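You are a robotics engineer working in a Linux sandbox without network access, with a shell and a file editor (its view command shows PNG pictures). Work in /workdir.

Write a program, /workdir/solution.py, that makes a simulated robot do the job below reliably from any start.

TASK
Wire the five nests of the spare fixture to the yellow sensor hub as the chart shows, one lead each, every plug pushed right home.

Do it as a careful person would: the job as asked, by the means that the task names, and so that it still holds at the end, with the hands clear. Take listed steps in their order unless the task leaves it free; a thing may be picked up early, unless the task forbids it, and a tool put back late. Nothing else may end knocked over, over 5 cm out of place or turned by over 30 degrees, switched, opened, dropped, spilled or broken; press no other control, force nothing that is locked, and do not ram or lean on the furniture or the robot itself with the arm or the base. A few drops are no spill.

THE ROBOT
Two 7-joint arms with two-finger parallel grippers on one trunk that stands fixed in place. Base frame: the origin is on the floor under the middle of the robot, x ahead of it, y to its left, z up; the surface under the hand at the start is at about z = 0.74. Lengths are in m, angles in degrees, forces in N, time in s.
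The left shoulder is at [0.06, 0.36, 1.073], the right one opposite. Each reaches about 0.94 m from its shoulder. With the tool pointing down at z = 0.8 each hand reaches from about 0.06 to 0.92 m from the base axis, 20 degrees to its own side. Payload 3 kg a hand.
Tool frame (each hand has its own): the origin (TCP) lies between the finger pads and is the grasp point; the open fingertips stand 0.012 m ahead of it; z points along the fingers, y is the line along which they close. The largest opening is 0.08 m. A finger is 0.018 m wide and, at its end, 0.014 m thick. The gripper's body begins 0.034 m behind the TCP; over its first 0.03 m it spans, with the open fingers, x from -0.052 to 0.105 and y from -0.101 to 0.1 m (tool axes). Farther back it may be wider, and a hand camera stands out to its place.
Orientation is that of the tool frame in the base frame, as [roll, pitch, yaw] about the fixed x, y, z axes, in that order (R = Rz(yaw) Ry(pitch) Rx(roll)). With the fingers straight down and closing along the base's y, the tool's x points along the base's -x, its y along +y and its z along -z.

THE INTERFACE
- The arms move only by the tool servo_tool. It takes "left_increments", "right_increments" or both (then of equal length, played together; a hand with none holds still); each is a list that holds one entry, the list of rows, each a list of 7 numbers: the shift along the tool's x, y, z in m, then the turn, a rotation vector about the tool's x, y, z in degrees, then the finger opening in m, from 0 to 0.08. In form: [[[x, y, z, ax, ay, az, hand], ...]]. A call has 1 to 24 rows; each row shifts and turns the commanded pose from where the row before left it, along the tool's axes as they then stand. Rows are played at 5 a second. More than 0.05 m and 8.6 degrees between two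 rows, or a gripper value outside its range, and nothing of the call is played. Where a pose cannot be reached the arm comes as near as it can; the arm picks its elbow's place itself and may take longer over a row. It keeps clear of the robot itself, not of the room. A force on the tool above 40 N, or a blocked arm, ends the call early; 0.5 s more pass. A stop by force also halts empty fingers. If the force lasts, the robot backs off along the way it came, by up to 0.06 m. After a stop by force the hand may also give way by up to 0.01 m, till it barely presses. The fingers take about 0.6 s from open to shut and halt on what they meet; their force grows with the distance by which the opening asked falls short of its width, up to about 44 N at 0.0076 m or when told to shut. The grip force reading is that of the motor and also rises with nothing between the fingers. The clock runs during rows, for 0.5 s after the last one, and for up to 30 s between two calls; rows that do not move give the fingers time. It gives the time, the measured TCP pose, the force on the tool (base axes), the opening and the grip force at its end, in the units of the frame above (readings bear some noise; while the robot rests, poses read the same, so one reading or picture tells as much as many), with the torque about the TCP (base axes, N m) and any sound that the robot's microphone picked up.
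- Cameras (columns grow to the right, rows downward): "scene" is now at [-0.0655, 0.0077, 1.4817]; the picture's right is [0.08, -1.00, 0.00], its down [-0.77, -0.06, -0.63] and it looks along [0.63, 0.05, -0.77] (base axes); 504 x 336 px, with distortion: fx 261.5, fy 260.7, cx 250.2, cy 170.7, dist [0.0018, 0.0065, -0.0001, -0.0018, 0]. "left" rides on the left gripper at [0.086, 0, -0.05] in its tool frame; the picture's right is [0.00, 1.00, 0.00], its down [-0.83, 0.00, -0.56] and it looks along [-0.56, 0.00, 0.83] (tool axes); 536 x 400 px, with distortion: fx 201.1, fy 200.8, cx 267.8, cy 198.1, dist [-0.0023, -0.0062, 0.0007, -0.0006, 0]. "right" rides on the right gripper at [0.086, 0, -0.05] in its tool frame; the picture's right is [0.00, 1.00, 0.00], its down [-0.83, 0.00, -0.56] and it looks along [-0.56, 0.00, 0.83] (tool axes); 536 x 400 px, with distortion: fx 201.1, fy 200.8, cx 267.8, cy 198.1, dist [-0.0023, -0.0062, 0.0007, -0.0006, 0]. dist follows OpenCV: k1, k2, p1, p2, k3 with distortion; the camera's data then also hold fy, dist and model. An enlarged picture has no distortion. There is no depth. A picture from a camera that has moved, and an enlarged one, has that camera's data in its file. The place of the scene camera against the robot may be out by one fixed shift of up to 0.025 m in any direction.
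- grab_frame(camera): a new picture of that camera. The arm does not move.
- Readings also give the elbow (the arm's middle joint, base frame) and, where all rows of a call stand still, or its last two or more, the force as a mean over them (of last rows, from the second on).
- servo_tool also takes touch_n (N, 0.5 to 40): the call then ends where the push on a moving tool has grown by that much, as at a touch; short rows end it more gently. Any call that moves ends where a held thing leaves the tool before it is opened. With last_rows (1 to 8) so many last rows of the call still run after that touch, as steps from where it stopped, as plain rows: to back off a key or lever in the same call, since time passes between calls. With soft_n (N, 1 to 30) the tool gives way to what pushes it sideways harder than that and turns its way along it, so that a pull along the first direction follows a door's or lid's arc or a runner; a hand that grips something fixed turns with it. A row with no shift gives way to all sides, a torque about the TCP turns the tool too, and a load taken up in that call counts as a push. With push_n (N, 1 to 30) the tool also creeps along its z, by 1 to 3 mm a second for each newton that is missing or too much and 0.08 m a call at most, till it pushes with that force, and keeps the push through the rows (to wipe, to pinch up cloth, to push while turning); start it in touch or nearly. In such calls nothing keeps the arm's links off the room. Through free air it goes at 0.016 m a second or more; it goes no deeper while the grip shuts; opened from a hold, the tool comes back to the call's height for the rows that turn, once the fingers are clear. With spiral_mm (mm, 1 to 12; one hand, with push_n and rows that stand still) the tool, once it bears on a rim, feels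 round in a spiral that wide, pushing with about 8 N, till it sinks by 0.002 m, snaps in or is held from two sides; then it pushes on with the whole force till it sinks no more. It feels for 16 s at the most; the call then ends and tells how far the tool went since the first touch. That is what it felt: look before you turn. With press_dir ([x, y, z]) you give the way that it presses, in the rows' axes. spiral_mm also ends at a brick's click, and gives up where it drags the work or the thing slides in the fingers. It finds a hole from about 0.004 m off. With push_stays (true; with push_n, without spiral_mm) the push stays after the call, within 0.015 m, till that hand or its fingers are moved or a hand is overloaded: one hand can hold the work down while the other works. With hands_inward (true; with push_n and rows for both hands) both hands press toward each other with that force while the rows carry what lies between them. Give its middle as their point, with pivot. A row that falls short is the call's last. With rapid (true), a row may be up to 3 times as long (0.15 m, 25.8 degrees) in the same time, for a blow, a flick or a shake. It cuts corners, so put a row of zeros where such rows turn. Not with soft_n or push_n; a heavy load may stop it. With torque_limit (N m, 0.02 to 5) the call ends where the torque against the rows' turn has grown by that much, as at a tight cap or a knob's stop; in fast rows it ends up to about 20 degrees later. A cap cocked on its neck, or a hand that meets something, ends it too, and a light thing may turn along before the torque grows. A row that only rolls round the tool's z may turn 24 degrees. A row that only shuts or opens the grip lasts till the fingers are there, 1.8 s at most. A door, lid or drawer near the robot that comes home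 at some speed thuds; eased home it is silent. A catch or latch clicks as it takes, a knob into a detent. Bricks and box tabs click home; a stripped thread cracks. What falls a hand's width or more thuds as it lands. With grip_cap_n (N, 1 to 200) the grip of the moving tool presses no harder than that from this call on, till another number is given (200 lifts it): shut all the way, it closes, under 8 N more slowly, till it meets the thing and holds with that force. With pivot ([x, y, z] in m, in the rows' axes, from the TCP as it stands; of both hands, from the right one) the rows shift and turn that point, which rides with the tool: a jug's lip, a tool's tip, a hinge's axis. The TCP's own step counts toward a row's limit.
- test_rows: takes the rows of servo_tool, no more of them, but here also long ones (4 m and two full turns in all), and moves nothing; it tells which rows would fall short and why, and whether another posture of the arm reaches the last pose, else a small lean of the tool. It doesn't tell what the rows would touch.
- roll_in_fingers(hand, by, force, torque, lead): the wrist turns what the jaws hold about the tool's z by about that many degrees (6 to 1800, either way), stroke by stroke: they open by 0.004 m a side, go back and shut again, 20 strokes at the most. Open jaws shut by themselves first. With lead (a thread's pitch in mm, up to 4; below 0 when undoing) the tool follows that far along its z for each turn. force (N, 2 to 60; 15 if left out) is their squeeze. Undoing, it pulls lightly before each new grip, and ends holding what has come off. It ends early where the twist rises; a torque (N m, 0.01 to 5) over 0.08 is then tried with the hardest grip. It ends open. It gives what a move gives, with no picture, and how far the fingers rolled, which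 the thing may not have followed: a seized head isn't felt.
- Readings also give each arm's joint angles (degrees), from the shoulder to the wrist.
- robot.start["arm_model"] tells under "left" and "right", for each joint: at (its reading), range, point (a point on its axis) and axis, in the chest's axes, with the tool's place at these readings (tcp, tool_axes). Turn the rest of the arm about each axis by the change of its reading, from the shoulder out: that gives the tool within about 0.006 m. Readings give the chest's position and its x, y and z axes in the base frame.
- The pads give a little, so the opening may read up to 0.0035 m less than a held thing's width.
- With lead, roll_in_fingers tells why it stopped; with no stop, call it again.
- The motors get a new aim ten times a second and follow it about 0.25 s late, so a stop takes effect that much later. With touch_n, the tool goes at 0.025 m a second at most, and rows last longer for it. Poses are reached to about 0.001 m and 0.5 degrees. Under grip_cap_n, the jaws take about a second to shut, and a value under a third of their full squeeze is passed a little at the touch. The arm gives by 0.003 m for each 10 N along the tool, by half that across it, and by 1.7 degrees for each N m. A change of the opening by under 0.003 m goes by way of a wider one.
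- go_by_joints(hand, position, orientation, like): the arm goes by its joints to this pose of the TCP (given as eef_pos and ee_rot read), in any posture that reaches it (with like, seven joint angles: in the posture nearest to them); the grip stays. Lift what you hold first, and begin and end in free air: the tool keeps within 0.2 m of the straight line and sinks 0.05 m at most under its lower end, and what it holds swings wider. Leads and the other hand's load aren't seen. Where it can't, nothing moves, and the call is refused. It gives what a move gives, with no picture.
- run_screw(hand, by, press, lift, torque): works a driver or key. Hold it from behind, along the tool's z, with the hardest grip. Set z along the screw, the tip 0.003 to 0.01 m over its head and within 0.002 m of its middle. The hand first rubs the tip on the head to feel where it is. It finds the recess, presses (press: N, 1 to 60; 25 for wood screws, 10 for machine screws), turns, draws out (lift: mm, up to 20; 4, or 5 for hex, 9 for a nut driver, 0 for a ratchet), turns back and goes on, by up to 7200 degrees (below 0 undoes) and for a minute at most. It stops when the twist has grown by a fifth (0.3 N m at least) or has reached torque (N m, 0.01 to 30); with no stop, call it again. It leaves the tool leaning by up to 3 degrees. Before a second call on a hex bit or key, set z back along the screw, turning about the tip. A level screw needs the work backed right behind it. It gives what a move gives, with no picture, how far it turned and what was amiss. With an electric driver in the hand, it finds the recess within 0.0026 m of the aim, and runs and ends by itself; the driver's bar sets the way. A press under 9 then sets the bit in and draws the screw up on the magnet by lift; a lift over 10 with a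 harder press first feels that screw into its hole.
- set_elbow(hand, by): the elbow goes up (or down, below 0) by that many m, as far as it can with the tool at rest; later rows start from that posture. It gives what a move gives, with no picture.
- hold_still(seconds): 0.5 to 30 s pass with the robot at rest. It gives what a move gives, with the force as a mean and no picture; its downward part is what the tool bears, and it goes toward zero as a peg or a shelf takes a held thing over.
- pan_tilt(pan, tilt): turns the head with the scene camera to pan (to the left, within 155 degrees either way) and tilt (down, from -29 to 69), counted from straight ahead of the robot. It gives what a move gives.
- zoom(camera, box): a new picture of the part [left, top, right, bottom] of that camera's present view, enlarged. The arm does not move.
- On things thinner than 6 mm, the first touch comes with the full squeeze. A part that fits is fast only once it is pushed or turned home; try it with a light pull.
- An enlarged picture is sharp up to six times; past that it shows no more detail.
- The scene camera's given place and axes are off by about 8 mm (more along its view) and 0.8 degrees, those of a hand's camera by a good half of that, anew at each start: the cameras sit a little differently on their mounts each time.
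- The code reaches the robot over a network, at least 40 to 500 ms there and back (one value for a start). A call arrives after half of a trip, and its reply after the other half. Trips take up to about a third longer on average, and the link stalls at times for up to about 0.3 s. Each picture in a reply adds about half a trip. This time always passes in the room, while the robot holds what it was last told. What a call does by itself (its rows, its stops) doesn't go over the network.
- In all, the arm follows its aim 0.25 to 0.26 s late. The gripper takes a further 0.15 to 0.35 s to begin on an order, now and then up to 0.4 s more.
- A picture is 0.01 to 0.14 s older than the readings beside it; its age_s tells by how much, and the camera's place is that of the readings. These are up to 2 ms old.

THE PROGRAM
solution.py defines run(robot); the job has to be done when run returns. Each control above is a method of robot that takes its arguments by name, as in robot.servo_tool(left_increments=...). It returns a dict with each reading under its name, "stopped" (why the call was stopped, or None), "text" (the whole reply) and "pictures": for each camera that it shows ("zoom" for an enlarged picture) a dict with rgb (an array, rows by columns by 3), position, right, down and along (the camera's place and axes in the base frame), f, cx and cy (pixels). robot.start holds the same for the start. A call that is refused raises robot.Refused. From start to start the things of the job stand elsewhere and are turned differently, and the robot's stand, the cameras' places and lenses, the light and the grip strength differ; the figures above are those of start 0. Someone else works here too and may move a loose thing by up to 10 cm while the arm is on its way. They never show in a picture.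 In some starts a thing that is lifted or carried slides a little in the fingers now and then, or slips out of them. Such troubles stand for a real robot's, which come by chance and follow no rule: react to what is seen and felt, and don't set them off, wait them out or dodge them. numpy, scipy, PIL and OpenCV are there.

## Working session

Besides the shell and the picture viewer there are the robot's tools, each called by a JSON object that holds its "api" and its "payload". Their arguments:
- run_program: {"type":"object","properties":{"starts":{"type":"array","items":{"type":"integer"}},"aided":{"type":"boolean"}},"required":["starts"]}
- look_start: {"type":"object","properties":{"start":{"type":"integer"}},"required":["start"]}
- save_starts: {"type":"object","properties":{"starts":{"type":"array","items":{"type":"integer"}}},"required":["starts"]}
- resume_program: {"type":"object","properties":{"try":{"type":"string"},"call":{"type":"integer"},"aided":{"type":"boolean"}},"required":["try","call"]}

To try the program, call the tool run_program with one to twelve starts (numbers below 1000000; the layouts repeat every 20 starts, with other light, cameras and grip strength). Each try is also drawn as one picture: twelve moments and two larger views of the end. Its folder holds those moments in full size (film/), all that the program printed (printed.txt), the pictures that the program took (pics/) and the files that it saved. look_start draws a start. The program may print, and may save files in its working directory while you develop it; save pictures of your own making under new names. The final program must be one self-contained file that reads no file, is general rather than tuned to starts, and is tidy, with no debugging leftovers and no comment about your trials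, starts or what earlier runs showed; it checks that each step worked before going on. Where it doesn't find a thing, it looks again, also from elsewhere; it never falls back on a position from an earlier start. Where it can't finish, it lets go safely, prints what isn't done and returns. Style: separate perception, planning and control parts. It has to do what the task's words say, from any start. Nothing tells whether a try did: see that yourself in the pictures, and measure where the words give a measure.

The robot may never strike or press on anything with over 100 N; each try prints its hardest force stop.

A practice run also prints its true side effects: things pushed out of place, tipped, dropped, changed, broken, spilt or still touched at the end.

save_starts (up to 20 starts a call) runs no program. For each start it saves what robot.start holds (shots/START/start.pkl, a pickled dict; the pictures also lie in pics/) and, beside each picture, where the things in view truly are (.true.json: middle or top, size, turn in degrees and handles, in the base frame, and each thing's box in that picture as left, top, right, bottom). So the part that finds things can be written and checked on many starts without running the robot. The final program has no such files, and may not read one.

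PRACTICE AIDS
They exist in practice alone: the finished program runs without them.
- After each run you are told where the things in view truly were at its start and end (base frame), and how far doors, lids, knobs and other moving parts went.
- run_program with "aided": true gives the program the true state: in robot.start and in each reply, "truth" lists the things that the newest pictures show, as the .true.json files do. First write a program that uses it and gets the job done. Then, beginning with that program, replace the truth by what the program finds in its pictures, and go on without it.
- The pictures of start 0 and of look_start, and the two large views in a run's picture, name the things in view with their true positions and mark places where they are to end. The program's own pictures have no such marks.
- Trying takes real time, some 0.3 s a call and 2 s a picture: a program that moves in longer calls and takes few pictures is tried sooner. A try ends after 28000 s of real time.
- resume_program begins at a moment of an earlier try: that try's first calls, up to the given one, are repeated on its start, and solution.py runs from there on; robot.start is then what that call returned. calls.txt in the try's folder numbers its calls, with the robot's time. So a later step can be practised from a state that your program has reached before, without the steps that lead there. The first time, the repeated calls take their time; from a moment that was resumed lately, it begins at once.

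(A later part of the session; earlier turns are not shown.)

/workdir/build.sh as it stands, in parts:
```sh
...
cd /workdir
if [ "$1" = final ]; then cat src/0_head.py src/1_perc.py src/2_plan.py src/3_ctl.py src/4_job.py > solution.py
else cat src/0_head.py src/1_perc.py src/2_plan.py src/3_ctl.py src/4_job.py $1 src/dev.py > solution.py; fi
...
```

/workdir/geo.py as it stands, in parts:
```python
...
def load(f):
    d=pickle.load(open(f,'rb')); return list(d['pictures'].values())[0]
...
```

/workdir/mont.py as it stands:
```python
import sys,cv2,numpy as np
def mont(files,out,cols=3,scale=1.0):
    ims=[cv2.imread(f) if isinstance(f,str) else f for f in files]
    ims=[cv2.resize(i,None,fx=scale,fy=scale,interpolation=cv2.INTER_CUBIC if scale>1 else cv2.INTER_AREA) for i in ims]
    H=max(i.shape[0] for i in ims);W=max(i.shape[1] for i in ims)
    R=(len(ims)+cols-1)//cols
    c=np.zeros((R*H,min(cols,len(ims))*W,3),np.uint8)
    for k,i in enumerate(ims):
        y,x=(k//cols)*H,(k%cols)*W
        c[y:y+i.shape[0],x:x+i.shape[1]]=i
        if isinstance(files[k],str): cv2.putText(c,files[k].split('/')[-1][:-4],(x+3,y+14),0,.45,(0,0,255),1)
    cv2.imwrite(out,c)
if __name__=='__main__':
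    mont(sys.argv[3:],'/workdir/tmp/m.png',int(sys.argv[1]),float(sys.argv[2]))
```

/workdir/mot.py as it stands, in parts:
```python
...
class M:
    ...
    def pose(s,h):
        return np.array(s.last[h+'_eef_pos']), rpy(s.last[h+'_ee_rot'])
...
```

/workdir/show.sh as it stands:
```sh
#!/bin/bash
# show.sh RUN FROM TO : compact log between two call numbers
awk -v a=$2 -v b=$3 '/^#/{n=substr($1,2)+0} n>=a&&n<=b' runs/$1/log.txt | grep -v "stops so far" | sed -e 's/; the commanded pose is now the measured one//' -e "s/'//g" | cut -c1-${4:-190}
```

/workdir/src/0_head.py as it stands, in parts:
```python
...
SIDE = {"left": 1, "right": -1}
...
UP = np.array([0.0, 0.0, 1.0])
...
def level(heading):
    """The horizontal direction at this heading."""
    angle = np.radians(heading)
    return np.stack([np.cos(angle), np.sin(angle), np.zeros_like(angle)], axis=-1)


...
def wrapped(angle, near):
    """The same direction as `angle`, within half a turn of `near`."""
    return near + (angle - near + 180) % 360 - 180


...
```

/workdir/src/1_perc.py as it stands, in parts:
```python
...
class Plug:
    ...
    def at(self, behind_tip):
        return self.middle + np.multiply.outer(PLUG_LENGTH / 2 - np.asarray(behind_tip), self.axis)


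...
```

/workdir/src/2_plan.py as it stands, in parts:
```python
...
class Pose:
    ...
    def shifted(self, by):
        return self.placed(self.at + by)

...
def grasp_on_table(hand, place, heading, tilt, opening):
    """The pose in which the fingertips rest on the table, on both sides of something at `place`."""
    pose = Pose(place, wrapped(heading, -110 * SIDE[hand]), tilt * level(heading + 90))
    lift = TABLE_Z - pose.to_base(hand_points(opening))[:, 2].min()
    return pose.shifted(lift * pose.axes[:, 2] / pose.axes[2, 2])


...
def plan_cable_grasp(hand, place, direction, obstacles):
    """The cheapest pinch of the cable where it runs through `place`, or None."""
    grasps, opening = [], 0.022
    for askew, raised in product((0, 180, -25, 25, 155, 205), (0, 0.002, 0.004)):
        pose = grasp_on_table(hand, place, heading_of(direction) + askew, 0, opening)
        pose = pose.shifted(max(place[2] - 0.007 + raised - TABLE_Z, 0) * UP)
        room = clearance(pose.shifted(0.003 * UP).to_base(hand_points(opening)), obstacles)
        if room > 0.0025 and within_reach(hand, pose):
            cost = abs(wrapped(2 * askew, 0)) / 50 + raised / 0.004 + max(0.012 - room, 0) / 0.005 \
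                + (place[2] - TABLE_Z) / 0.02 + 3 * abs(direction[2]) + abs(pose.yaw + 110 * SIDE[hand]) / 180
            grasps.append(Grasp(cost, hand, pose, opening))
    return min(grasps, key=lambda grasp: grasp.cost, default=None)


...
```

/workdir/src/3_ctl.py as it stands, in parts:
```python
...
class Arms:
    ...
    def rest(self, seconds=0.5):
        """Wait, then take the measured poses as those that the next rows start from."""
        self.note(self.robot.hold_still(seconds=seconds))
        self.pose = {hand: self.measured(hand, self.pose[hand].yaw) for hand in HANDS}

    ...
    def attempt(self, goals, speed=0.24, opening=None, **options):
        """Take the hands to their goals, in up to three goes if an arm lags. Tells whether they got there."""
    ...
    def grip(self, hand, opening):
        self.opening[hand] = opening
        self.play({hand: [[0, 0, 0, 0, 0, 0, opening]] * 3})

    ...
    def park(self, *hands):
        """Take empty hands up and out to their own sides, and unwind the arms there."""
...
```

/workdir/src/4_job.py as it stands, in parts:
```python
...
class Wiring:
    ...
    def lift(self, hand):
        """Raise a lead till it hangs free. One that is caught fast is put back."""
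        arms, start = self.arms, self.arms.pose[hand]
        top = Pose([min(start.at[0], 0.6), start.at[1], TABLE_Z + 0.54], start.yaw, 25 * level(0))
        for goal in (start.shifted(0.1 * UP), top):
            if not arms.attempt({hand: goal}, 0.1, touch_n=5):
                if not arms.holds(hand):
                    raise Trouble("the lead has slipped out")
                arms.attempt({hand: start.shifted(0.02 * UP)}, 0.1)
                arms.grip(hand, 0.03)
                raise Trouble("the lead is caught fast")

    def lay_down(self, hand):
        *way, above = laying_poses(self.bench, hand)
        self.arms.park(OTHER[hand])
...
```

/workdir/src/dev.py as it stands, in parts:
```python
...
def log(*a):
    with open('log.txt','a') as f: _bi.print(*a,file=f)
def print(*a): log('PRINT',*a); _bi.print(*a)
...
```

```bash
cd /workdir && grep -B14 -A3 "AFTER caught" runs/022_start34/log.txt | cut -c1-170; grep -B8 -A2 "PRINT caught a move" runs/022_start37/log.txt | cut -c1-190;  grep -B2 -A5 "arm is stretched" runs/022_start31/log.txt | cut -c1-170 | head -14; grep -B3 -A3 thud runs/022_start36/log.txt | cut -c1-170
```

```text
#157 t373.7 _w/hand_over/grip  L3 [522,215,1078] F[0,0,-1] g80.1 J[79,-47,-73,147,44,34,-111]
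#158 t378.0 _w/lay_down/park/glide  L18 [450,500,1098] F[0,1,0] g80.1 J[25,-32,-39,138,-21,68,-91]
#159 t383.4 _w/lay_down/glide  R24 [615,29,1408] F[1,1,0] g13.7 J[37,-2,-2,96,5,28,-121]
#160 t388.9 _w/lay_down/glide  R24 [671,-241,1378] F[1,0,-1] g13.7 J[25,-11,-14,105,9,37,-71]
#161 t394.3 _w/lay_down/glide  R24 [729,-510,1345] F[0,1,-1] g13.7 J[9,1,-24,94,15,40,-21]
#162 t399.4 _w/lay_down/glide  R22 [649,-512,1101] F[0,0,-1] g13.7 J[7,0,-23,122,8,36,-21]
#163 t404.5 _w/lay_down/glide  R22 [570,-512,855] F[0,0,-1] g13.7 J[7,19,-22,131,14,31,-26]
#164 t407.0 _w/lay_down/put_down/glide  R9 [471,-512,855] F[0,-1,0] g13.7 J[7,7,-26,149,7,24,-25]
#165 t411.6 _w/lay_down/put_down/glide {'touch_n': 2.5} R20 [470,-513,808] F[0,0,1] g13.7 J[3,15,-20,148,18,17,-33]
#166 t414.2 _w/lay_down/put_down/glide {'touch_n': 2.5} R20 [471,-512,793] F[0,1,0] g13.7 J[1,18,-18,147,20,15,-35]
   TEXT stopped in row 10 (right hand): touch
#168 t417.1 _w/lay_down/put_down/grip  R3 [471,-512,794] F[-1,2,0] g29.8 J[1,18,-18,147,20,15,-35]
#170 t421.5 _w/lay_down/put_down/park/rise/glide  R10 [471,-512,1030] F[0,-1,0] g29.8 J[6,-18,-26,142,-9,53,-12]
#171 t426.7 _w/lay_down/put_down/park/glide  R22 [450,-500,1100] F[0,1,-1] g79.9 J[20,-30,-35,138,-19,68,-93]
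AFTER caught [[0.443, -0.452, 0.956], [0.413, -0.514, 1.06]]
#173 t428.0 _w/park/glide  L2 [450,500,1099] F[0,0,-1] g80.1 J[24,-32,-39,138,-21,68,-91] R2 [450,-500,1100] F[0,0,-1] g79.9 J[20,-30,-36,138,-19,68,-93]
#176 t430.7 _w/lay_out_anew/glide  R7 [497,-591,976] F[0,0,0] g79.9 J[21,-4,-47,138,-19,42,-102]
#179 t435.8 _w/lay_out_anew/glide  R15 [446,-562,976] F[1,0,-1] g79.9 J[14,-11,-39,142,-18,53,-41]
#220 t518.5 _w/pick/take_plug/glide  R17 [555,-480,1074] F[0,0,0] g79.9 J[12,-7,-25,125,-3,60,-166]
#221 t524.7 _w/pick/take_plug/glide  R17 [661,-460,1048] F[0,0,0] g79.9 J[105,-70,-80,101,-68,94,-192]
#222 t526.7 _w/pick/take_plug/glide  R17 [689,-454,1039] F[0,-1,0] g79.9 J[113,-85,-72,95,-83,107,-208]
   TEXT right hand out of reach, approached as far as the arm can: row 7 (row 7: joint 7 at its end (1 is at the shoulder); short by 0.007 m and 4.0 degrees)
#224 t529.0 _w/pick/take_plug/glide  R12 [688,-455,1040] F[0,0,-1] g79.9 J[116,-91,-67,95,-89,112,-208]
   TEXT right hand out of reach, approached as far as the arm can: row 3 (row 3: joint 7 at its end (1 is at the shoulder); short by 0.005 m and 3.0 degrees)
#226 t531.0 _w/pick/take_plug/glide  R12 [689,-456,1038] F[-1,0,0] g79.9 J[115,-89,-68,95,-87,111,-208]
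   TEXT right hand out of reach, approached as far as the arm can: row 2 (row 2: joint 7 at its end (1 is at the shoulder); short by 0.003 m and 2.0 degrees)
PRINT caught a move ended early: out of reach
#228 t536.4 _w/park/glide  L19 [450,500,1100] F[-1,0,0] g79.9 J[27,-33,-41,138,-23,69,-89] R19 [569,-478,1070] F[0,1,0] g79.9 J[92,-82,-67,117,-72,105,-130]
#229 t540.8 _w/park/glide  L19 [450,500,1100] F[0,0,1] g79.9 J[28,-33,-41,138,-23,69,-90] R19 [450,-501,1100] F[0,-1,0] g79.9 J[70,-78,-59,133,-59,103,-59]
#4 t13.6 g/survey/measure_sockets/glide  L14 [588,-111,916] F[0,0,-1] g79.9 J[35,48,11,66,-12,80,-11]
#7 t19.4 g/survey/measure_sockets/glide  L15 [604,-141,915] F[0,1,0] g79.9 J[36,71,9,26,2,100,29]
   TEXT left hand out of reach, approached as far as the arm can: row 11 (row 11: the arm is stretched; short by 0.004 m and 5.0 degrees)
#9 t22.2 g/survey/measure_sockets/glide  L3 [603,-141,915] F[-1,1,0] g79.9 J[36,69,10,28,2,99,32]
   TEXT left hand out of reach, approached as far as the arm can: row 2 (row 2: the arm is stretched; short by 0.007 m and 7.0 degrees)
#11 t25.1 g/survey/measure_sockets/glide  L3 [602,-141,915] F[1,0,0] g79.9 J[36,71,10,24,2,101,33]
   TEXT left hand out of reach, approached as far as the arm can: row 2 (row 2: the arm is stretched; short by 0.008 m and 6.0 degrees)
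#15 t31.4 g/survey/measure_sockets/glide  L7 [618,-148,905] F[0,0,0] g79.9 J[37,45,7,75,-10,55,48]
#18 t38.1 g/survey/measure_sockets/glide  L16 [619,-86,910] F[0,0,0] g79.9 J[19,44,15,80,25,63,68]
#21 t42.5 g/survey/measure_sockets/park/rise/glide  L5 [620,-85,1030] F[-1,0,0] g79.9 J[19,36,15,75,24,74,74]
#22 t47.1 g/survey/measure_sockets/park/glide  L18 [535,208,1065] F[0,0,1] g79.9 J[0,-3,12,122,16,69,-14]
#23 t51.6 g/survey/measure_sockets/park/glide  L18 [450,500,1099] F[1,0,0] g79.9 J[-6,-25,-12,139,-5,65,-105]
#258 t689.2 _w/lay_out_anew/close_on_table/grip  R3 [473,-533,752] F[0,0,0] g3.3 J[-13,25,-6,144,14,10,-190]
#260 t696.1 _w/lay_out_anew/lift/glide {'touch_n': 5} R11 [472,-532,853] F[0,0,-1] g3.3 J[-8,8,-13,147,4,24,-182]
#261 t706.5 _w/lay_out_anew/lift/glide {'touch_n': 5} R22 [473,-532,1066] F[0,0,0] g3.3 J[-9,-23,-14,146,0,44,-179]
   TEXT heard: thud
#262 t717.0 _w/lay_out_anew/lift/glide {'touch_n': 5} R22 [473,-532,1280] F[0,0,0] g3.3 J[-6,-34,-14,127,0,62,-177]
#263 t718.4 _w/lay_out_anew/lay_down/park/glide  L2 [449,500,1100] F[0,0,0] g79.9 J[15,-29,-31,139,-16,67,-96]
#264 t723.5 _w/lay_out_anew/lay_down/glide  R20 [602,-535,1310] F[-1,0,0] g3.3 J[-16,-16,-3,113,13,50,-104]
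```

```bash
cd /workdir && grep -A16 "def close_on_table" src_020/4_job.py; python3 - <<'E'
import glob,re
for run in ('014','015','016','017','020','021','022'):
    n=k=0; rows=[]
    for f in sorted(glob.glob(f'runs/{run}_*/log.txt')):
        L=[l for l in open(f) if 'stops so far' not in l]
        for i,l in enumerate(L[:-1]):
            if 'passed its limit' in L[i+1]: k+=1
            if ('close_on_table' in l or 'take_plug' in l) and 'touch_n' in l and L[i+1].startswith('   TEXT'):
                n+=1
    print(run,n,k)
E
grep -h -A1 "close_on_table.*touch_n" runs/022_*/log.txt | grep -v '^--' | grep -B1 TEXT | grep -v '^--' | paste - - | sed -e 's/.*touch_n.: 3}//' -e 's/TEXT stopped in//' -e 's/the force on the tool passed.*/SPIKE/' | cut -c1-110 | sort -k2 | head -80
```

```text
    def close_on_table(self, grasp):
        """Feel down to the table with the fingertips, then shut them."""
        arms, hand, pose = self.arms, grasp.hand, grasp.pose
        arms.move({hand: pose.shifted(0.06 * UP)}, opening={hand: grasp.opening})
        arms.move({hand: pose.shifted(0.022 * UP)}, 0.1)
        arms.rest()
        arms.attempt({hand: pose.shifted(0.004 * UP)}, 0.025, touch_n=3)
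        if arms.pose[hand].at[2] < pose.at[2] + 0.005:
            arms.attempt({hand: pose.shifted(-0.004 * UP)}, 0.012, touch_n=3)
        arms.rest()
        if arms.pose[hand].at[2] > pose.at[2] + 0.0035:
            raise Trouble("the hand touched something above the table")
        arms.move({hand: arms.pose[hand].shifted(0.0006 * UP)})
        arms.grip(hand, 0)
        arms.rest()

    def lay_out_anew(self, views, obstacles):
014 0 5
015 4 0
016 24 0
017 14 0
020 65 0
021 33 2
022 74 7
 L7 [395,206,752] F[0,0,1] g22.3 J[25,20,0,158,0,1,-84]	    row 6 (left hand): touch
 L7 [399,167,757] F[0,0,0] g21.7 J[32,20,0,154,8,4,-100]	    row 3 (left hand): touch
 L7 [402,299,752] F[0,0,1] g21.8 J[24,20,-3,158,45,1,-196]	    row 6 (left hand): SPIKE
 R7 [403,-278,753] F[0,-1,1] g21.9 J[24,20,-2,158,36,1,-120]	    row 5 (right hand): touch
 L7 [404,357,752] F[0,0,0] g22.1 J[7,19,0,160,25,0,-126]	    row 5 (left hand): touch
 R7 [406,-390,752] F[-1,1,0] g22.3 J[2,19,0,160,30,0,-135]	    row 6 (right hand): SPIKE
 R7 [406,-642,752] F[0,0,0] g22.0 J[86,-38,-136,138,-66,27,-91]	    row 5 (right hand): touch
 L7 [407,331,752] F[1,1,0] g22.2 J[13,19,0,160,29,0,-122]	    row 5 (left hand): touch
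 R7 [408,-404,767] F[0,0,0] g27.7 J[-9,15,0,161,-6,2,4]	    row 5 (right hand): touch
 L7 [408,260,752] F[1,0,0] g21.5 J[22,20,-2,158,17,1,-122]	    row 5 (left hand): touch
 L7 [408,353,752] F[-1,0,0] g22.5 J[3,19,0,161,12,0,-126]	    row 6 (left hand): touch
 L7 [412,458,752] F[0,0,0] g21.9 J[-3,20,-4,156,32,2,-133]	    row 6 (left hand): touch
 R7 [413,-544,752] F[0,0,0] g22.0 J[13,27,-28,147,60,14,-105]	    row 5 (right hand): touch
 R7 [418,-462,752] F[0,-1,-1] g21.7 J[23,25,-26,151,63,12,-164]	    row 5 (right hand): touch
 R7 [426,-431,752] F[0,-1,0] g28.5 J[-20,20,3,156,-26,3,64]	    row 6 (right hand): SPIKE
 L7 [426,299,752] F[0,0,0] g21.8 J[18,20,-3,156,24,2,-102]	    row 5 (left hand): touch
 L7 [429,478,752] F[0,0,1] g21.8 J[1,22,-10,152,39,6,-157]	    row 6 (left hand): touch
 L7 [430,297,752] F[0,0,0] g21.8 J[17,20,-3,156,19,3,-188]	    row 6 (left hand): touch
 L7 [431,337,752] F[-1,0,1] g22.4 J[25,22,-11,154,46,6,-145]	    row 6 (left hand): touch
 L7 [431,357,752] F[0,1,0] g22.5 J[15,21,-6,155,34,3,-194]	    row 5 (left hand): touch
 L7 [432,441,752] F[1,0,0] g22.5 J[19,24,-20,151,54,9,-137]	    row 5 (left hand): touch
 L7 [451,227,752] F[-1,0,1] g22.6 J[20,23,-1,150,5,6,-92]	    row 6 (left hand): touch
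 L7 [454,291,752] F[0,0,0] g22.1 J[24,22,-8,151,28,6,-170]	    row 5 (left hand): touch
 R7 [455,-425,752] F[0,0,0] g22.6 J[3,22,-6,151,26,6,-192]	    row 5 (right hand): touch
 L7 [462,370,757] F[-1,0,1] g21.8 J[7,21,-5,152,16,6,-131]	    row 3 (left hand): touch
 L7 [472,388,752] F[0,0,0] g21.6 J[24,25,-19,147,45,11,-142]	    row 6 (left hand): touch
 R7 [473,-533,752] F[0,0,0] g21.8 J[-13,25,-6,144,14,10,-190]	    row 5 (right hand): SPIKE
 R7 [480,-478,752] F[0,-1,0] g21.7 J[-9,24,-4,146,10,8,-53]	    row 5 (right hand): touch
 L7 [486,338,752] F[0,0,0] g22.0 J[28,26,-17,145,39,11,-70]	    row 5 (left hand): touch
 R7 [492,-366,752] F[0,-1,1] g21.7 J[0,24,0,147,-1,8,-55]	    row 6 (right hand): touch
 L7 [494,366,752] F[0,0,1] g27.6 J[11,25,-8,146,21,10,-192]	    row 5 (left hand): touch
 L7 [499,221,752] F[-1,0,0] g22.1 J[12,26,4,141,-7,12,-92]	    row 5 (left hand): touch
 R7 [508,-387,752] F[0,0,1] g30.9 J[15,26,-13,142,30,12,-187]	    row 5 (right hand): touch
 L7 [521,481,752] F[0,0,1] g21.8 J[1,28,-12,138,23,14,-193]	    row 5 (left hand): SPIKE
 L7 [525,348,752] F[0,0,0] g22.0 J[32,30,-23,138,42,17,-186]	    row 6 (left hand): touch
 R7 [540,-356,757] F[1,-1,1] g22.0 J[21,29,-16,137,28,17,-122]	    row 3 (right hand): touch
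 R7 [543,-376,752] F[-1,1,1] g27.5 J[131,-38,-141,132,-57,27,-125]	    row 6 (right hand): touch
 R7 [544,-394,752] F[0,0,0] g28.2 J[126,-40,-138,132,-60,29,-180]	    row 6 (right hand): touch
 R7 [550,-383,752] F[0,0,1] g22.3 J[130,-39,-140,131,-57,28,-6]	    row 6 (right hand): touch
 L7 [551,199,752] F[0,0,0] g27.9 J[32,32,-11,130,18,19,-168]	    row 5 (left hand): touch
 L8 [552,381,756] F[-1,0,2] g22.6 J[33,34,-29,133,45,23,-161]	    row 4 (left hand): touch
 L8 [552,381,757] F[-1,0,1] g22.6 J[33,33,-29,133,45,23,-161]	    row 8 (left hand): touch
 L8 [553,411,762] F[-1,0,0] g21.5 J[11,28,-13,135,22,17,-175]	    row 7 (left hand): touch
 R8 [566,-562,758] F[0,0,2] g22.7 J[8,37,-26,123,37,26,-195]	    row 8 (right hand): touch
 R7 [583,-508,752] F[-1,0,0] g21.9 J[24,42,-35,122,49,31,-105]	    row 6 (right hand): touch
 L7 [586,139,756] F[0,0,0] g24.3 J[25,36,-3,119,23,25,-197]	    row 5 (left hand): touch
 L7 [590,345,752] F[0,0,1] g27.8 J[4,32,-2,128,4,19,-192]	    row 5 (left hand): SPIKE
 L7 [596,400,752] F[-1,0,0] g27.7 J[-5,33,1,127,-2,20,-193]	    row 6 (left hand): touch
 L7 [604,125,752] F[0,0,-1] g31.4 J[13,39,9,115,-12,26,-124]	    row 6 (left hand): touch
 L8 [604,439,769] F[1,0,1] g27.8 J[8,33,-14,124,20,24,-169]	    row 5 (left hand): touch
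 R7 [607,-272,752] F[0,0,1] g22.3 J[35,38,-23,121,33,26,-122]	    row 6 (right hand): touch
 R7 [607,-315,756] F[0,0,0] g26.9 J[7,33,-2,124,23,23,-195]	    row 5 (right hand): touch
 R7 [612,-568,763] F[1,0,2] g28.1 J[102,-63,-120,110,-71,53,-144]	    row 6 (right hand): touch
 L7 [616,287,752] F[0,0,0] g28.1 J[21,36,-12,121,18,23,-194]	    row 5 (left hand): touch
 R7 [617,-351,752] F[-1,0,0] g28.5 J[2,35,-1,123,2,22,-193]	    row 5 (right hand): touch
 R7 [628,-396,752] F[1,1,0] g28.5 J[132,-48,-138,116,-54,36,-164]	    row 6 (right hand): touch
 L8 [631,470,767] F[0,-1,0] g27.7 J[-38,39,26,116,-33,31,-198]	    row 5 (left hand): touch
 L7 [642,161,758] F[0,0,-1] g21.4 J[17,40,0,111,29,28,-191]	    row 5 (left hand): touch
 R7 [662,-435,752] F[0,-1,1] g28.1 J[6,41,-13,111,17,28,-188]	    row 5 (right hand): touch
 L7 [666,253,752] F[-1,0,0] g28.1 J[6,41,3,110,-3,28,-195]	    row 5 (left hand): touch
 R7 [673,-367,752] F[-1,0,0] g28.1 J[-2,41,2,110,-2,28,-195]	    row 5 (right hand): touch
 L7 [675,440,752] F[0,-1,0] g28.2 J[21,47,-28,106,37,35,-200]	    row 6 (left hand): touch
 L8 [701,420,767] F[0,0,0] g28.4 J[5,43,-10,103,13,34,-185]	    row 6 (left hand): touch
 L8 [702,424,767] F[0,0,0] g28.1 J[5,43,-11,103,14,34,-187]	    row 5 (left hand): SPIKE
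 L8 [707,336,767] F[0,0,0] g28.4 J[138,-60,-130,98,-58,50,-162]	    row 5 (left hand): touch
 R7 [735,-447,756] F[0,0,0] g24.4 J[0,50,-10,91,23,41,-200]	    row 5 (right hand): touch
 R7 [739,-341,752] F[0,0,0] g21.5 J[19,52,-20,92,24,40,-142]	    row 5 (right hand): touch
 L7 [741,421,752] F[-1,1,0] g28.0 J[5,51,-11,91,14,39,-168]	    row 5 (left hand): touch
 R7 [746,-286,752] F[0,0,0] g34.3 J[25,54,-22,89,27,41,-143]	    row 6 (right hand): touch
 R7 [762,-451,753] F[0,-1,1] g31.0 J[-33,60,32,83,-39,47,-202]	    row 5 (right hand): touch
 L7 [774,179,756] F[0,0,0] g27.0 J[5,61,10,69,-2,53,-205]	    row 5 (left hand): touch
 R7 [779,-362,752] F[0,0,0] g28.1 J[17,59,-23,80,27,46,-188]	    row 6 (right hand): touch
 R7 [790,-394,756] F[1,-1,0] g27.2 J[-7,59,4,73,4,50,-203]	    row 6 (right hand): touch
 L7 [827,346,752] F[0,-1,0] g31.8 J[4,66,-4,60,5,53,-176]	    row 6 (left hand): touch
```

```bash
cd /workdir && diff src_020/3_ctl.py src/3_ctl.py; grep -h -A1 "close_on_table.*touch_n" runs/020_start21/log.txt | cut -c1-160 | head -12; grep -c "passed its limit" runs/020_*/log.txt runs/017_*/log.txt | tr '\n' ' '; ls runs/022_start34/p | grep -E "^017[0-9]|^015"
```

```text
8a9
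>     FELL_SHORT = "out of reach"
27a29
>         """Keep a reply. Gives why its call ended early, or None."""
30c32
<         return not reading["stopped"]
---
>         return reading["stopped"] or (self.FELL_SHORT if self.FELL_SHORT in reading["text"] else None)
49,51c51,52
<     def attempt(self, goals, speed=0.24, opening=None, **options):
<         """Take the hands to their goals, easing in and out. Tells whether they got there."""
<         self.opening.update(opening or {})
---
>     def glide(self, goals, speed, **options):
>         """Move toward the goals, easing in and out. Gives why the move ended early, or None."""
61c62
<             done = self.play({hand: self.rows(hand, starts[hand], goal, shares) for hand, goal in goals.items()},
---
>             stop = self.play({hand: self.rows(hand, starts[hand], goal, shares) for hand, goal in goals.items()},
64,66c65,66
<                 self.pose[hand] = starts[hand].towards(goal, shares[-1] if done else shares.mean())
<             if not done:
<                 self.last_stop = self.reading["stopped"]
---
>                 self.pose[hand] = starts[hand].towards(goal, shares.mean() if stop else shares[-1])
>             if stop:
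68,69c68,78
<                 return False
<         return True
---
>                 return stop
>         return None
> 
>     def attempt(self, goals, speed=0.24, opening=None, **options):
>         """Take the hands to their goals, in up to three goes if an arm lags. Tells whether they got there."""
>         self.opening.update(opening or {})
>         for _ in range(3):
>             self.last_stop = self.glide(goals, speed, **options)
>             if self.last_stop != self.FELL_SHORT:
>                 break
>         return not self.last_stop
#46 t94.8 pick/take_plug/close_on_table {'touch_n': 3} R8 [756,-266,759] F[0,-1,0] g29.8 J[16,52,-12,87,26,41,-183]
#47 t96.5 pick/take_plug/close_on_table {'touch_n': 3} R7 [756,-266,756] F[-1,0,0] g29.8 J[16,53,-11,87,26,41,-183]
   TEXT stopped in row 5 (right hand): touch
--
#157 t339.1 pick/take_plug/close_on_table {'touch_n': 3} R8 [765,-370,756] F[0,0,0] g27.8 J[1,53,-2,85,2,41,-154]
#158 t340.9 pick/take_plug/close_on_table {'touch_n': 3} R7 [764,-369,752] F[0,-1,0] g27.8 J[1,53,-2,85,2,41,-153]
   TEXT stopped in row 6 (right hand): touch
--
#288 t617.5 pick/take_plug/close_on_table {'touch_n': 3} L7 [704,371,756] F[0,0,1] g28.1 J[0,44,-1,103,1,32,-165]
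#289 t619.3 pick/take_plug/close_on_table {'touch_n': 3} L7 [704,371,752] F[0,0,0] g28.1 J[0,44,-1,102,1,32,-165]
   TEXT stopped in row 5 (left hand): touch
--
runs/020_start21/log.txt:0 runs/020_start22/log.txt:0 runs/020_start23/log.txt:0 runs/020_start24/log.txt:0 runs/020_start28/log.txt:0 runs/020_start31/log.txt:0 runs/020_start32/log.txt:0 runs/020_start33/log.txt:0 runs/020_start35/log.txt:0 runs/020_start37/log.txt:0 runs/020_start38/log.txt:0 runs/020_start39/log.txt:0 runs/017_start1/log.txt:0 runs/017_start10/log.txt:0 runs/017_start13/log.txt:0 runs/017_start14/log.txt:0 runs/017_start16/log.txt:0 runs/017_start2/log.txt:0 runs/017_start3/log.txt:0 runs/017_start5/log.txt:0 runs/017_start6/log.txt:0 runs/017_start7/log.txt:0 runs/017_start8/log.txt:0 runs/017_start9/log.txt:0 0152__w-catch-in_fingers_right.pkl
0152__w-catch-in_fingers_right.png
0172__w-_after_scene.pkl
0172__w-_after_scene.png
0174__w-table_views_scene.pkl
0174__w-table_views_scene.png
0175__w-table_views_scene.pkl
0175__w-table_views_scene.png
0178__w-lay_out_anew_right.pkl
0178__w-lay_out_anew_right.png
```

```bash
cd /workdir && python3 - <<'E'
import cv2,glob,numpy as np,pickle
from mont import mont
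from scipy.spatial.transform import Rotation
i=cv2.imread('runs/022_start34/p/0172__w-_after_scene.png')
ims=[cv2.resize(i[0:200,300:504],None,fx=3,fy=3,interpolation=cv2.INTER_CUBIC)]+sorted(glob.glob('runs/022_start34/p/017[8]*png'))+['runs/022_start34/p/0152__w-catch-in_fingers_right.png']
mont(ims,'tmp/m.png',3,1)
d=pickle.load(open('runs/022_start34/p/0172__w-_after_scene.pkl','rb')); st=d['state']; h='right'
R=Rotation.from_euler('xyz',st[h+'_ee_rot'],degrees=True).as_matrix(); o=np.array(st[h+'_eef_pos'])
for l in d['truth']:
    if l['name'].startswith('sensor') and l['centre'][2]>.77: print(l['name'],np.round((np.array(l['centre'])-o)@R*1000),np.round((np.array(l.get('corners',[o]))-o)@R*1000).tolist())
E
```

```text
sensor lead [-48.   7. 145.] [[-25.0, 48.0, 4.0], [6.0, 38.0, 12.0], [-93.0, -49.0, 326.0], [-93.0, -49.0, 326.0]]
sensor plug [14. 37. 40.] [[0.0, 0.0, 0.0]]
```

View /workdir/tmp/m.png

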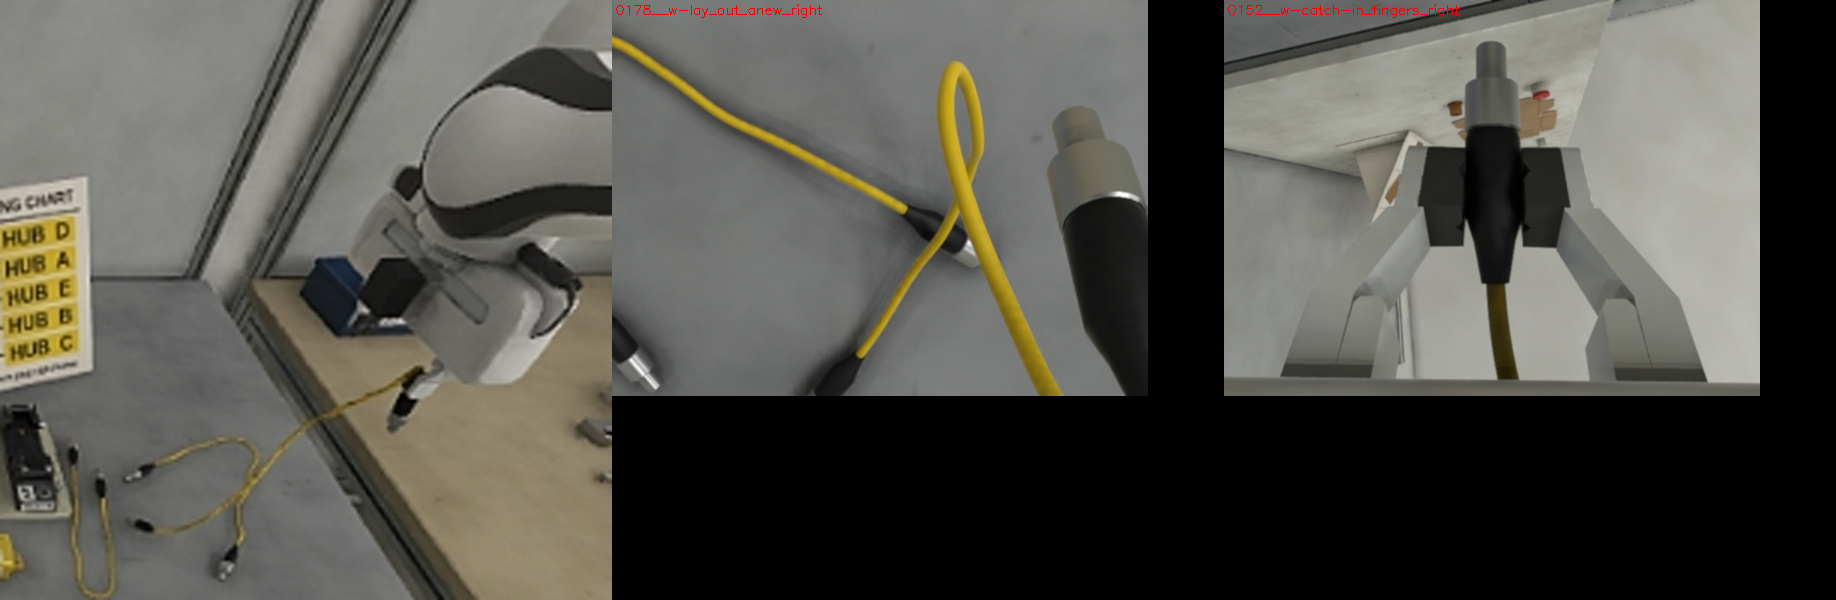

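```bash
cd /workdir && python3 - <<'E'
import pickle,glob,numpy as np
from scipy.spatial.transform import Rotation
s=pickle.load(open(glob.glob('shots/*/start.pkl')[0],'rb'))
for h in('left','right'): print(h,[j['range'] for j in s['arm_model'][h]['joints']] if 'joints' in s['arm_model'][h] else s['arm_model'][h])
out=[]
for f in sorted(glob.glob('runs/02[012]_*/p/*take_plug*pkl')):
    st=pickle.load(open(f,'rb'))['state']; h=f[:-4].split('_')[-1]
    R=Rotation.from_euler('xyz',st[h+'_ee_rot'],degrees=True).as_matrix()
    yaw=np.degrees(np.arctan2(-R[1,0],-R[0,0]))*(1 if h=='right' else -1); yaw=(yaw+70)%360-70
    out.append((round(yaw),h[0],f[5:17],[int(x) for x in st[h+'_joint angles']],np.round(st[h+'_eef_pos'][:2],2).tolist()))
out.sort()
for o in out[:3]+out[-14:]: print(o)
E
./show.sh 022_start37 216 221 260
```

```text
left {'at': [3.35, -22.1, 4.58, 138.74, 1.92, 63.31, 6.75], 'range': [[-164.0, 164.0], [-99.0, 99.0], [-164.0, 164.0], [6.0, 174.0], [-164.0, 164.0], [-33.0, 179.0], [-209.0, 119.0]], 'point': [[0.06, 0.36, 0.0], [0.06, 0.36, 0.0], [-0.0587, 0.367, 0.2928], [0.017, 0.3559, 0.3237], [0.3942, 0.3086, 0.2249], [0.3942, 0.3086, 0.2249], [0.4816, 0.2983, 0.1179]], 'axis': [[0.0, 0.0, -1.0], [0.0585, 0.9983, 0.0], [0.3756, -0.022, -0.9265], [0.1321, 0.9908, 0.03], [-0.8873, 0.1047, 0.4491], [0.1172, 0.9931, 0.0], [-0.0001, 0.0, 1.0]], 'slides': [False, False, False, False, False, False, False], 'tcp': [0.4816, 0.2983, 0.0179], 'tool_axes': [[-1.0, -0.0003, -0.0001], [-0.0003, 1.0, 0.0], [0.0001, 0.0, -1.0]]}
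right {'at': [20.74, 1.43, 4.39, 123.75, -0.14, 54.83, 25.18], 'range': [[-164.0, 164.0], [-99.0, 99.0], [-164.0, 164.0], [6.0, 174.0], [-164.0, 164.0], [-33.0, 179.0], [-209.0, 119.0]], 'point': [[0.06, -0.36, 0.0], [0.06, -0.36, 0.0], [0.0674, -0.3572, 0.3159], [0.1421, -0.3222, 0.3138], [0.4691, -0.1685, 0.16], [0.4691, -0.1685, 0.16], [0.5487, -0.131, 0.053]], 'axis': [[0.0, 0.0, 1.0], [-0.3541, 0.9352, 0.0], [0.0234, 0.0089, 0.9997], [-0.4246, 0.9054, 0.0019], [0.7395, 0.348, -0.5761], [-0.4259, 0.9048, 0.0], [-0.0001, -0.0001, -1.0]], 'slides': [False, False, False, False, False, False, False], 'tcp': [0.5487, -0.131, -0.047], 'tool_axes': [[-1.0, -0.0004, 0.0001], [-0.0004, 1.0, -0.0001], [-0.0001, -0.0001, -1.0]]}
(-54, 'r', '022_start26/', [-31, -1, 21, 160, 1, 20, 43], [0.43, -0.43])
(-39, 'r', '020_start22/', [-4, 16, -22, 136, 12, 29, 2], [0.51, -0.59])
(-14, 'l', '020_start38/', [23, 9, -12, 145, 4, 25, 21], [0.51, 0.27])
(209, 'l', '021_start31/', [24, 53, -15, 71, 14, 58, -202], [0.79, 0.19])
(210, 'l', '022_start29/', [22, 21, -10, 125, 6, 33, -203], [0.61, 0.25])
(213, 'l', '020_start31/', [131, -52, -115, 113, -59, 56, -166], [0.64, 0.25])
(214, 'l', '020_start31/', [120, -49, -108, 127, -63, 53, -161], [0.57, 0.25])
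(216, 'r', '021_start25/', [-36, 51, 37, 84, -34, 55, -204], [0.77, -0.45])
(216, 'r', '022_start25/', [-35, 51, 37, 84, -35, 56, -204], [0.77, -0.45])
(216, 'r', '022_start34/', [111, -27, -119, 138, -42, 35, -190], [0.54, -0.39])
(218, 'l', '020_start38/', [12, 15, -2, 136, 0, 28, -208], [0.56, 0.27])
(218, 'r', '020_start31/', [94, -81, -95, 115, -84, 81, -189], [0.62, -0.51])
(219, 'l', '020_start22/', [-16, 27, 22, 118, -17, 36, -201], [0.65, 0.3])
(220, 'l', '022_start31/', [16, 51, -4, 71, 4, 56, -208], [0.79, 0.18])
(232, 'l', '020_start24/', [-7, 39, 25, 97, -21, 47, -204], [0.71, 0.19])
(234, 'l', '020_start21/', [-28, 45, 42, 99, -39, 50, -202], [0.71, 0.26])
(264, 'r', '020_start28/', [128, -98, -69, 108, -91, 112, -208], [0.64, -0.24])
#216 t510.5 _w/park/glide  L2 [450,500,1100] F[0,1,0] g79.9 J[27,-33,-41,138,-23,69,-89] R2 [450,-499,1100] F[0,0,0] g79.9 J[0,-25,-17,139,-8,65,-102]
#217 t511.5 _w/pick/park/glide  L2 [450,500,1100] F[0,1,0] g79.9 J[27,-33,-41,138,-23,69,-89] R2 [450,-499,1100] F[0,0,0] g79.9 J[0,-25,-17,139,-8,65,-102]
 LYING 0219 4 of 4 [[667, 302] h-19 err[3.4, 1.4, -2.1], [754, 370] h-22 err[1.6, 1.5, -0.1], [824, 382] h-23 err[1.9, 1.8, 0.0], [825, 382] h-22 err[3.1, 2.3, -0.2]]
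 LYING 0219 6 of 5 [[703, -554] h15 err[16.2, -13.8, -2.1], [760, -523] h17 err[14.5, -10.5, -1.0], [764, -433] h108 err[13.0, -8.6, -1.1], [570, -515] h156 err[2.9, 20.6, -0.0], [681, -564] h-144 err[-6.9, -24.8, -2.0], [593, -572] h-64 err[27.3, -37.8, -0.1]
#220 t518.5 _w/pick/take_plug/glide  R17 [555,-480,1074] F[0,0,0] g79.9 J[12,-7,-25,125,-3,60,-166]
#221 t524.7 _w/pick/take_plug/glide  R17 [661,-460,1048] F[0,0,0] g79.9 J[105,-70,-80,101,-68,94,-192]
```

```bash
cd /workdir && python3 - <<'E'
p='src/2_plan.py'; s=open(p).read()
s=s.replace("wrapped(heading, -110 * SIDE[hand])","wrapped(heading, -60 * SIDE[hand])").replace("abs(pose.yaw + 110 * SIDE[hand]) / 180","abs(pose.yaw + 60 * SIDE[hand]) / 180")
open(p,'w').write(s)
p='src/4_job.py'; s=open(p).read()
s=s.replace("""        arms.attempt({hand: pose.shifted(0.004 * UP)}, 0.025, touch_n=3)
        if arms.pose[hand].at[2] < pose.at[2] + 0.006:
            arms.attempt({hand: pose.shifted(-0.004 * UP)}, 0.012, touch_n=3)
""","""        arms.attempt({hand: pose.shifted(0.004 * UP)}, 0.015, touch_n=3)
        if arms.pose[hand].at[2] < pose.at[2] + 0.006:
            arms.attempt({hand: pose.shifted(-0.004 * UP)}, 0.005, touch_n=3)
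""")
s=s.replace("""        arms.grip(hand, 0.03)
        arms.rest(1)
        arms.park(hand)
""","""        arms.grip(hand, 0.03)
        arms.rest(1)
        arms.attempt({hand: arms.pose[hand].shifted(0.015 * UP - 0.05 * level(above.yaw))}, 0.05)
        arms.park(hand)
""")
open(p,'w').write(s)
E
./build.sh
```

```text
(no output)
```

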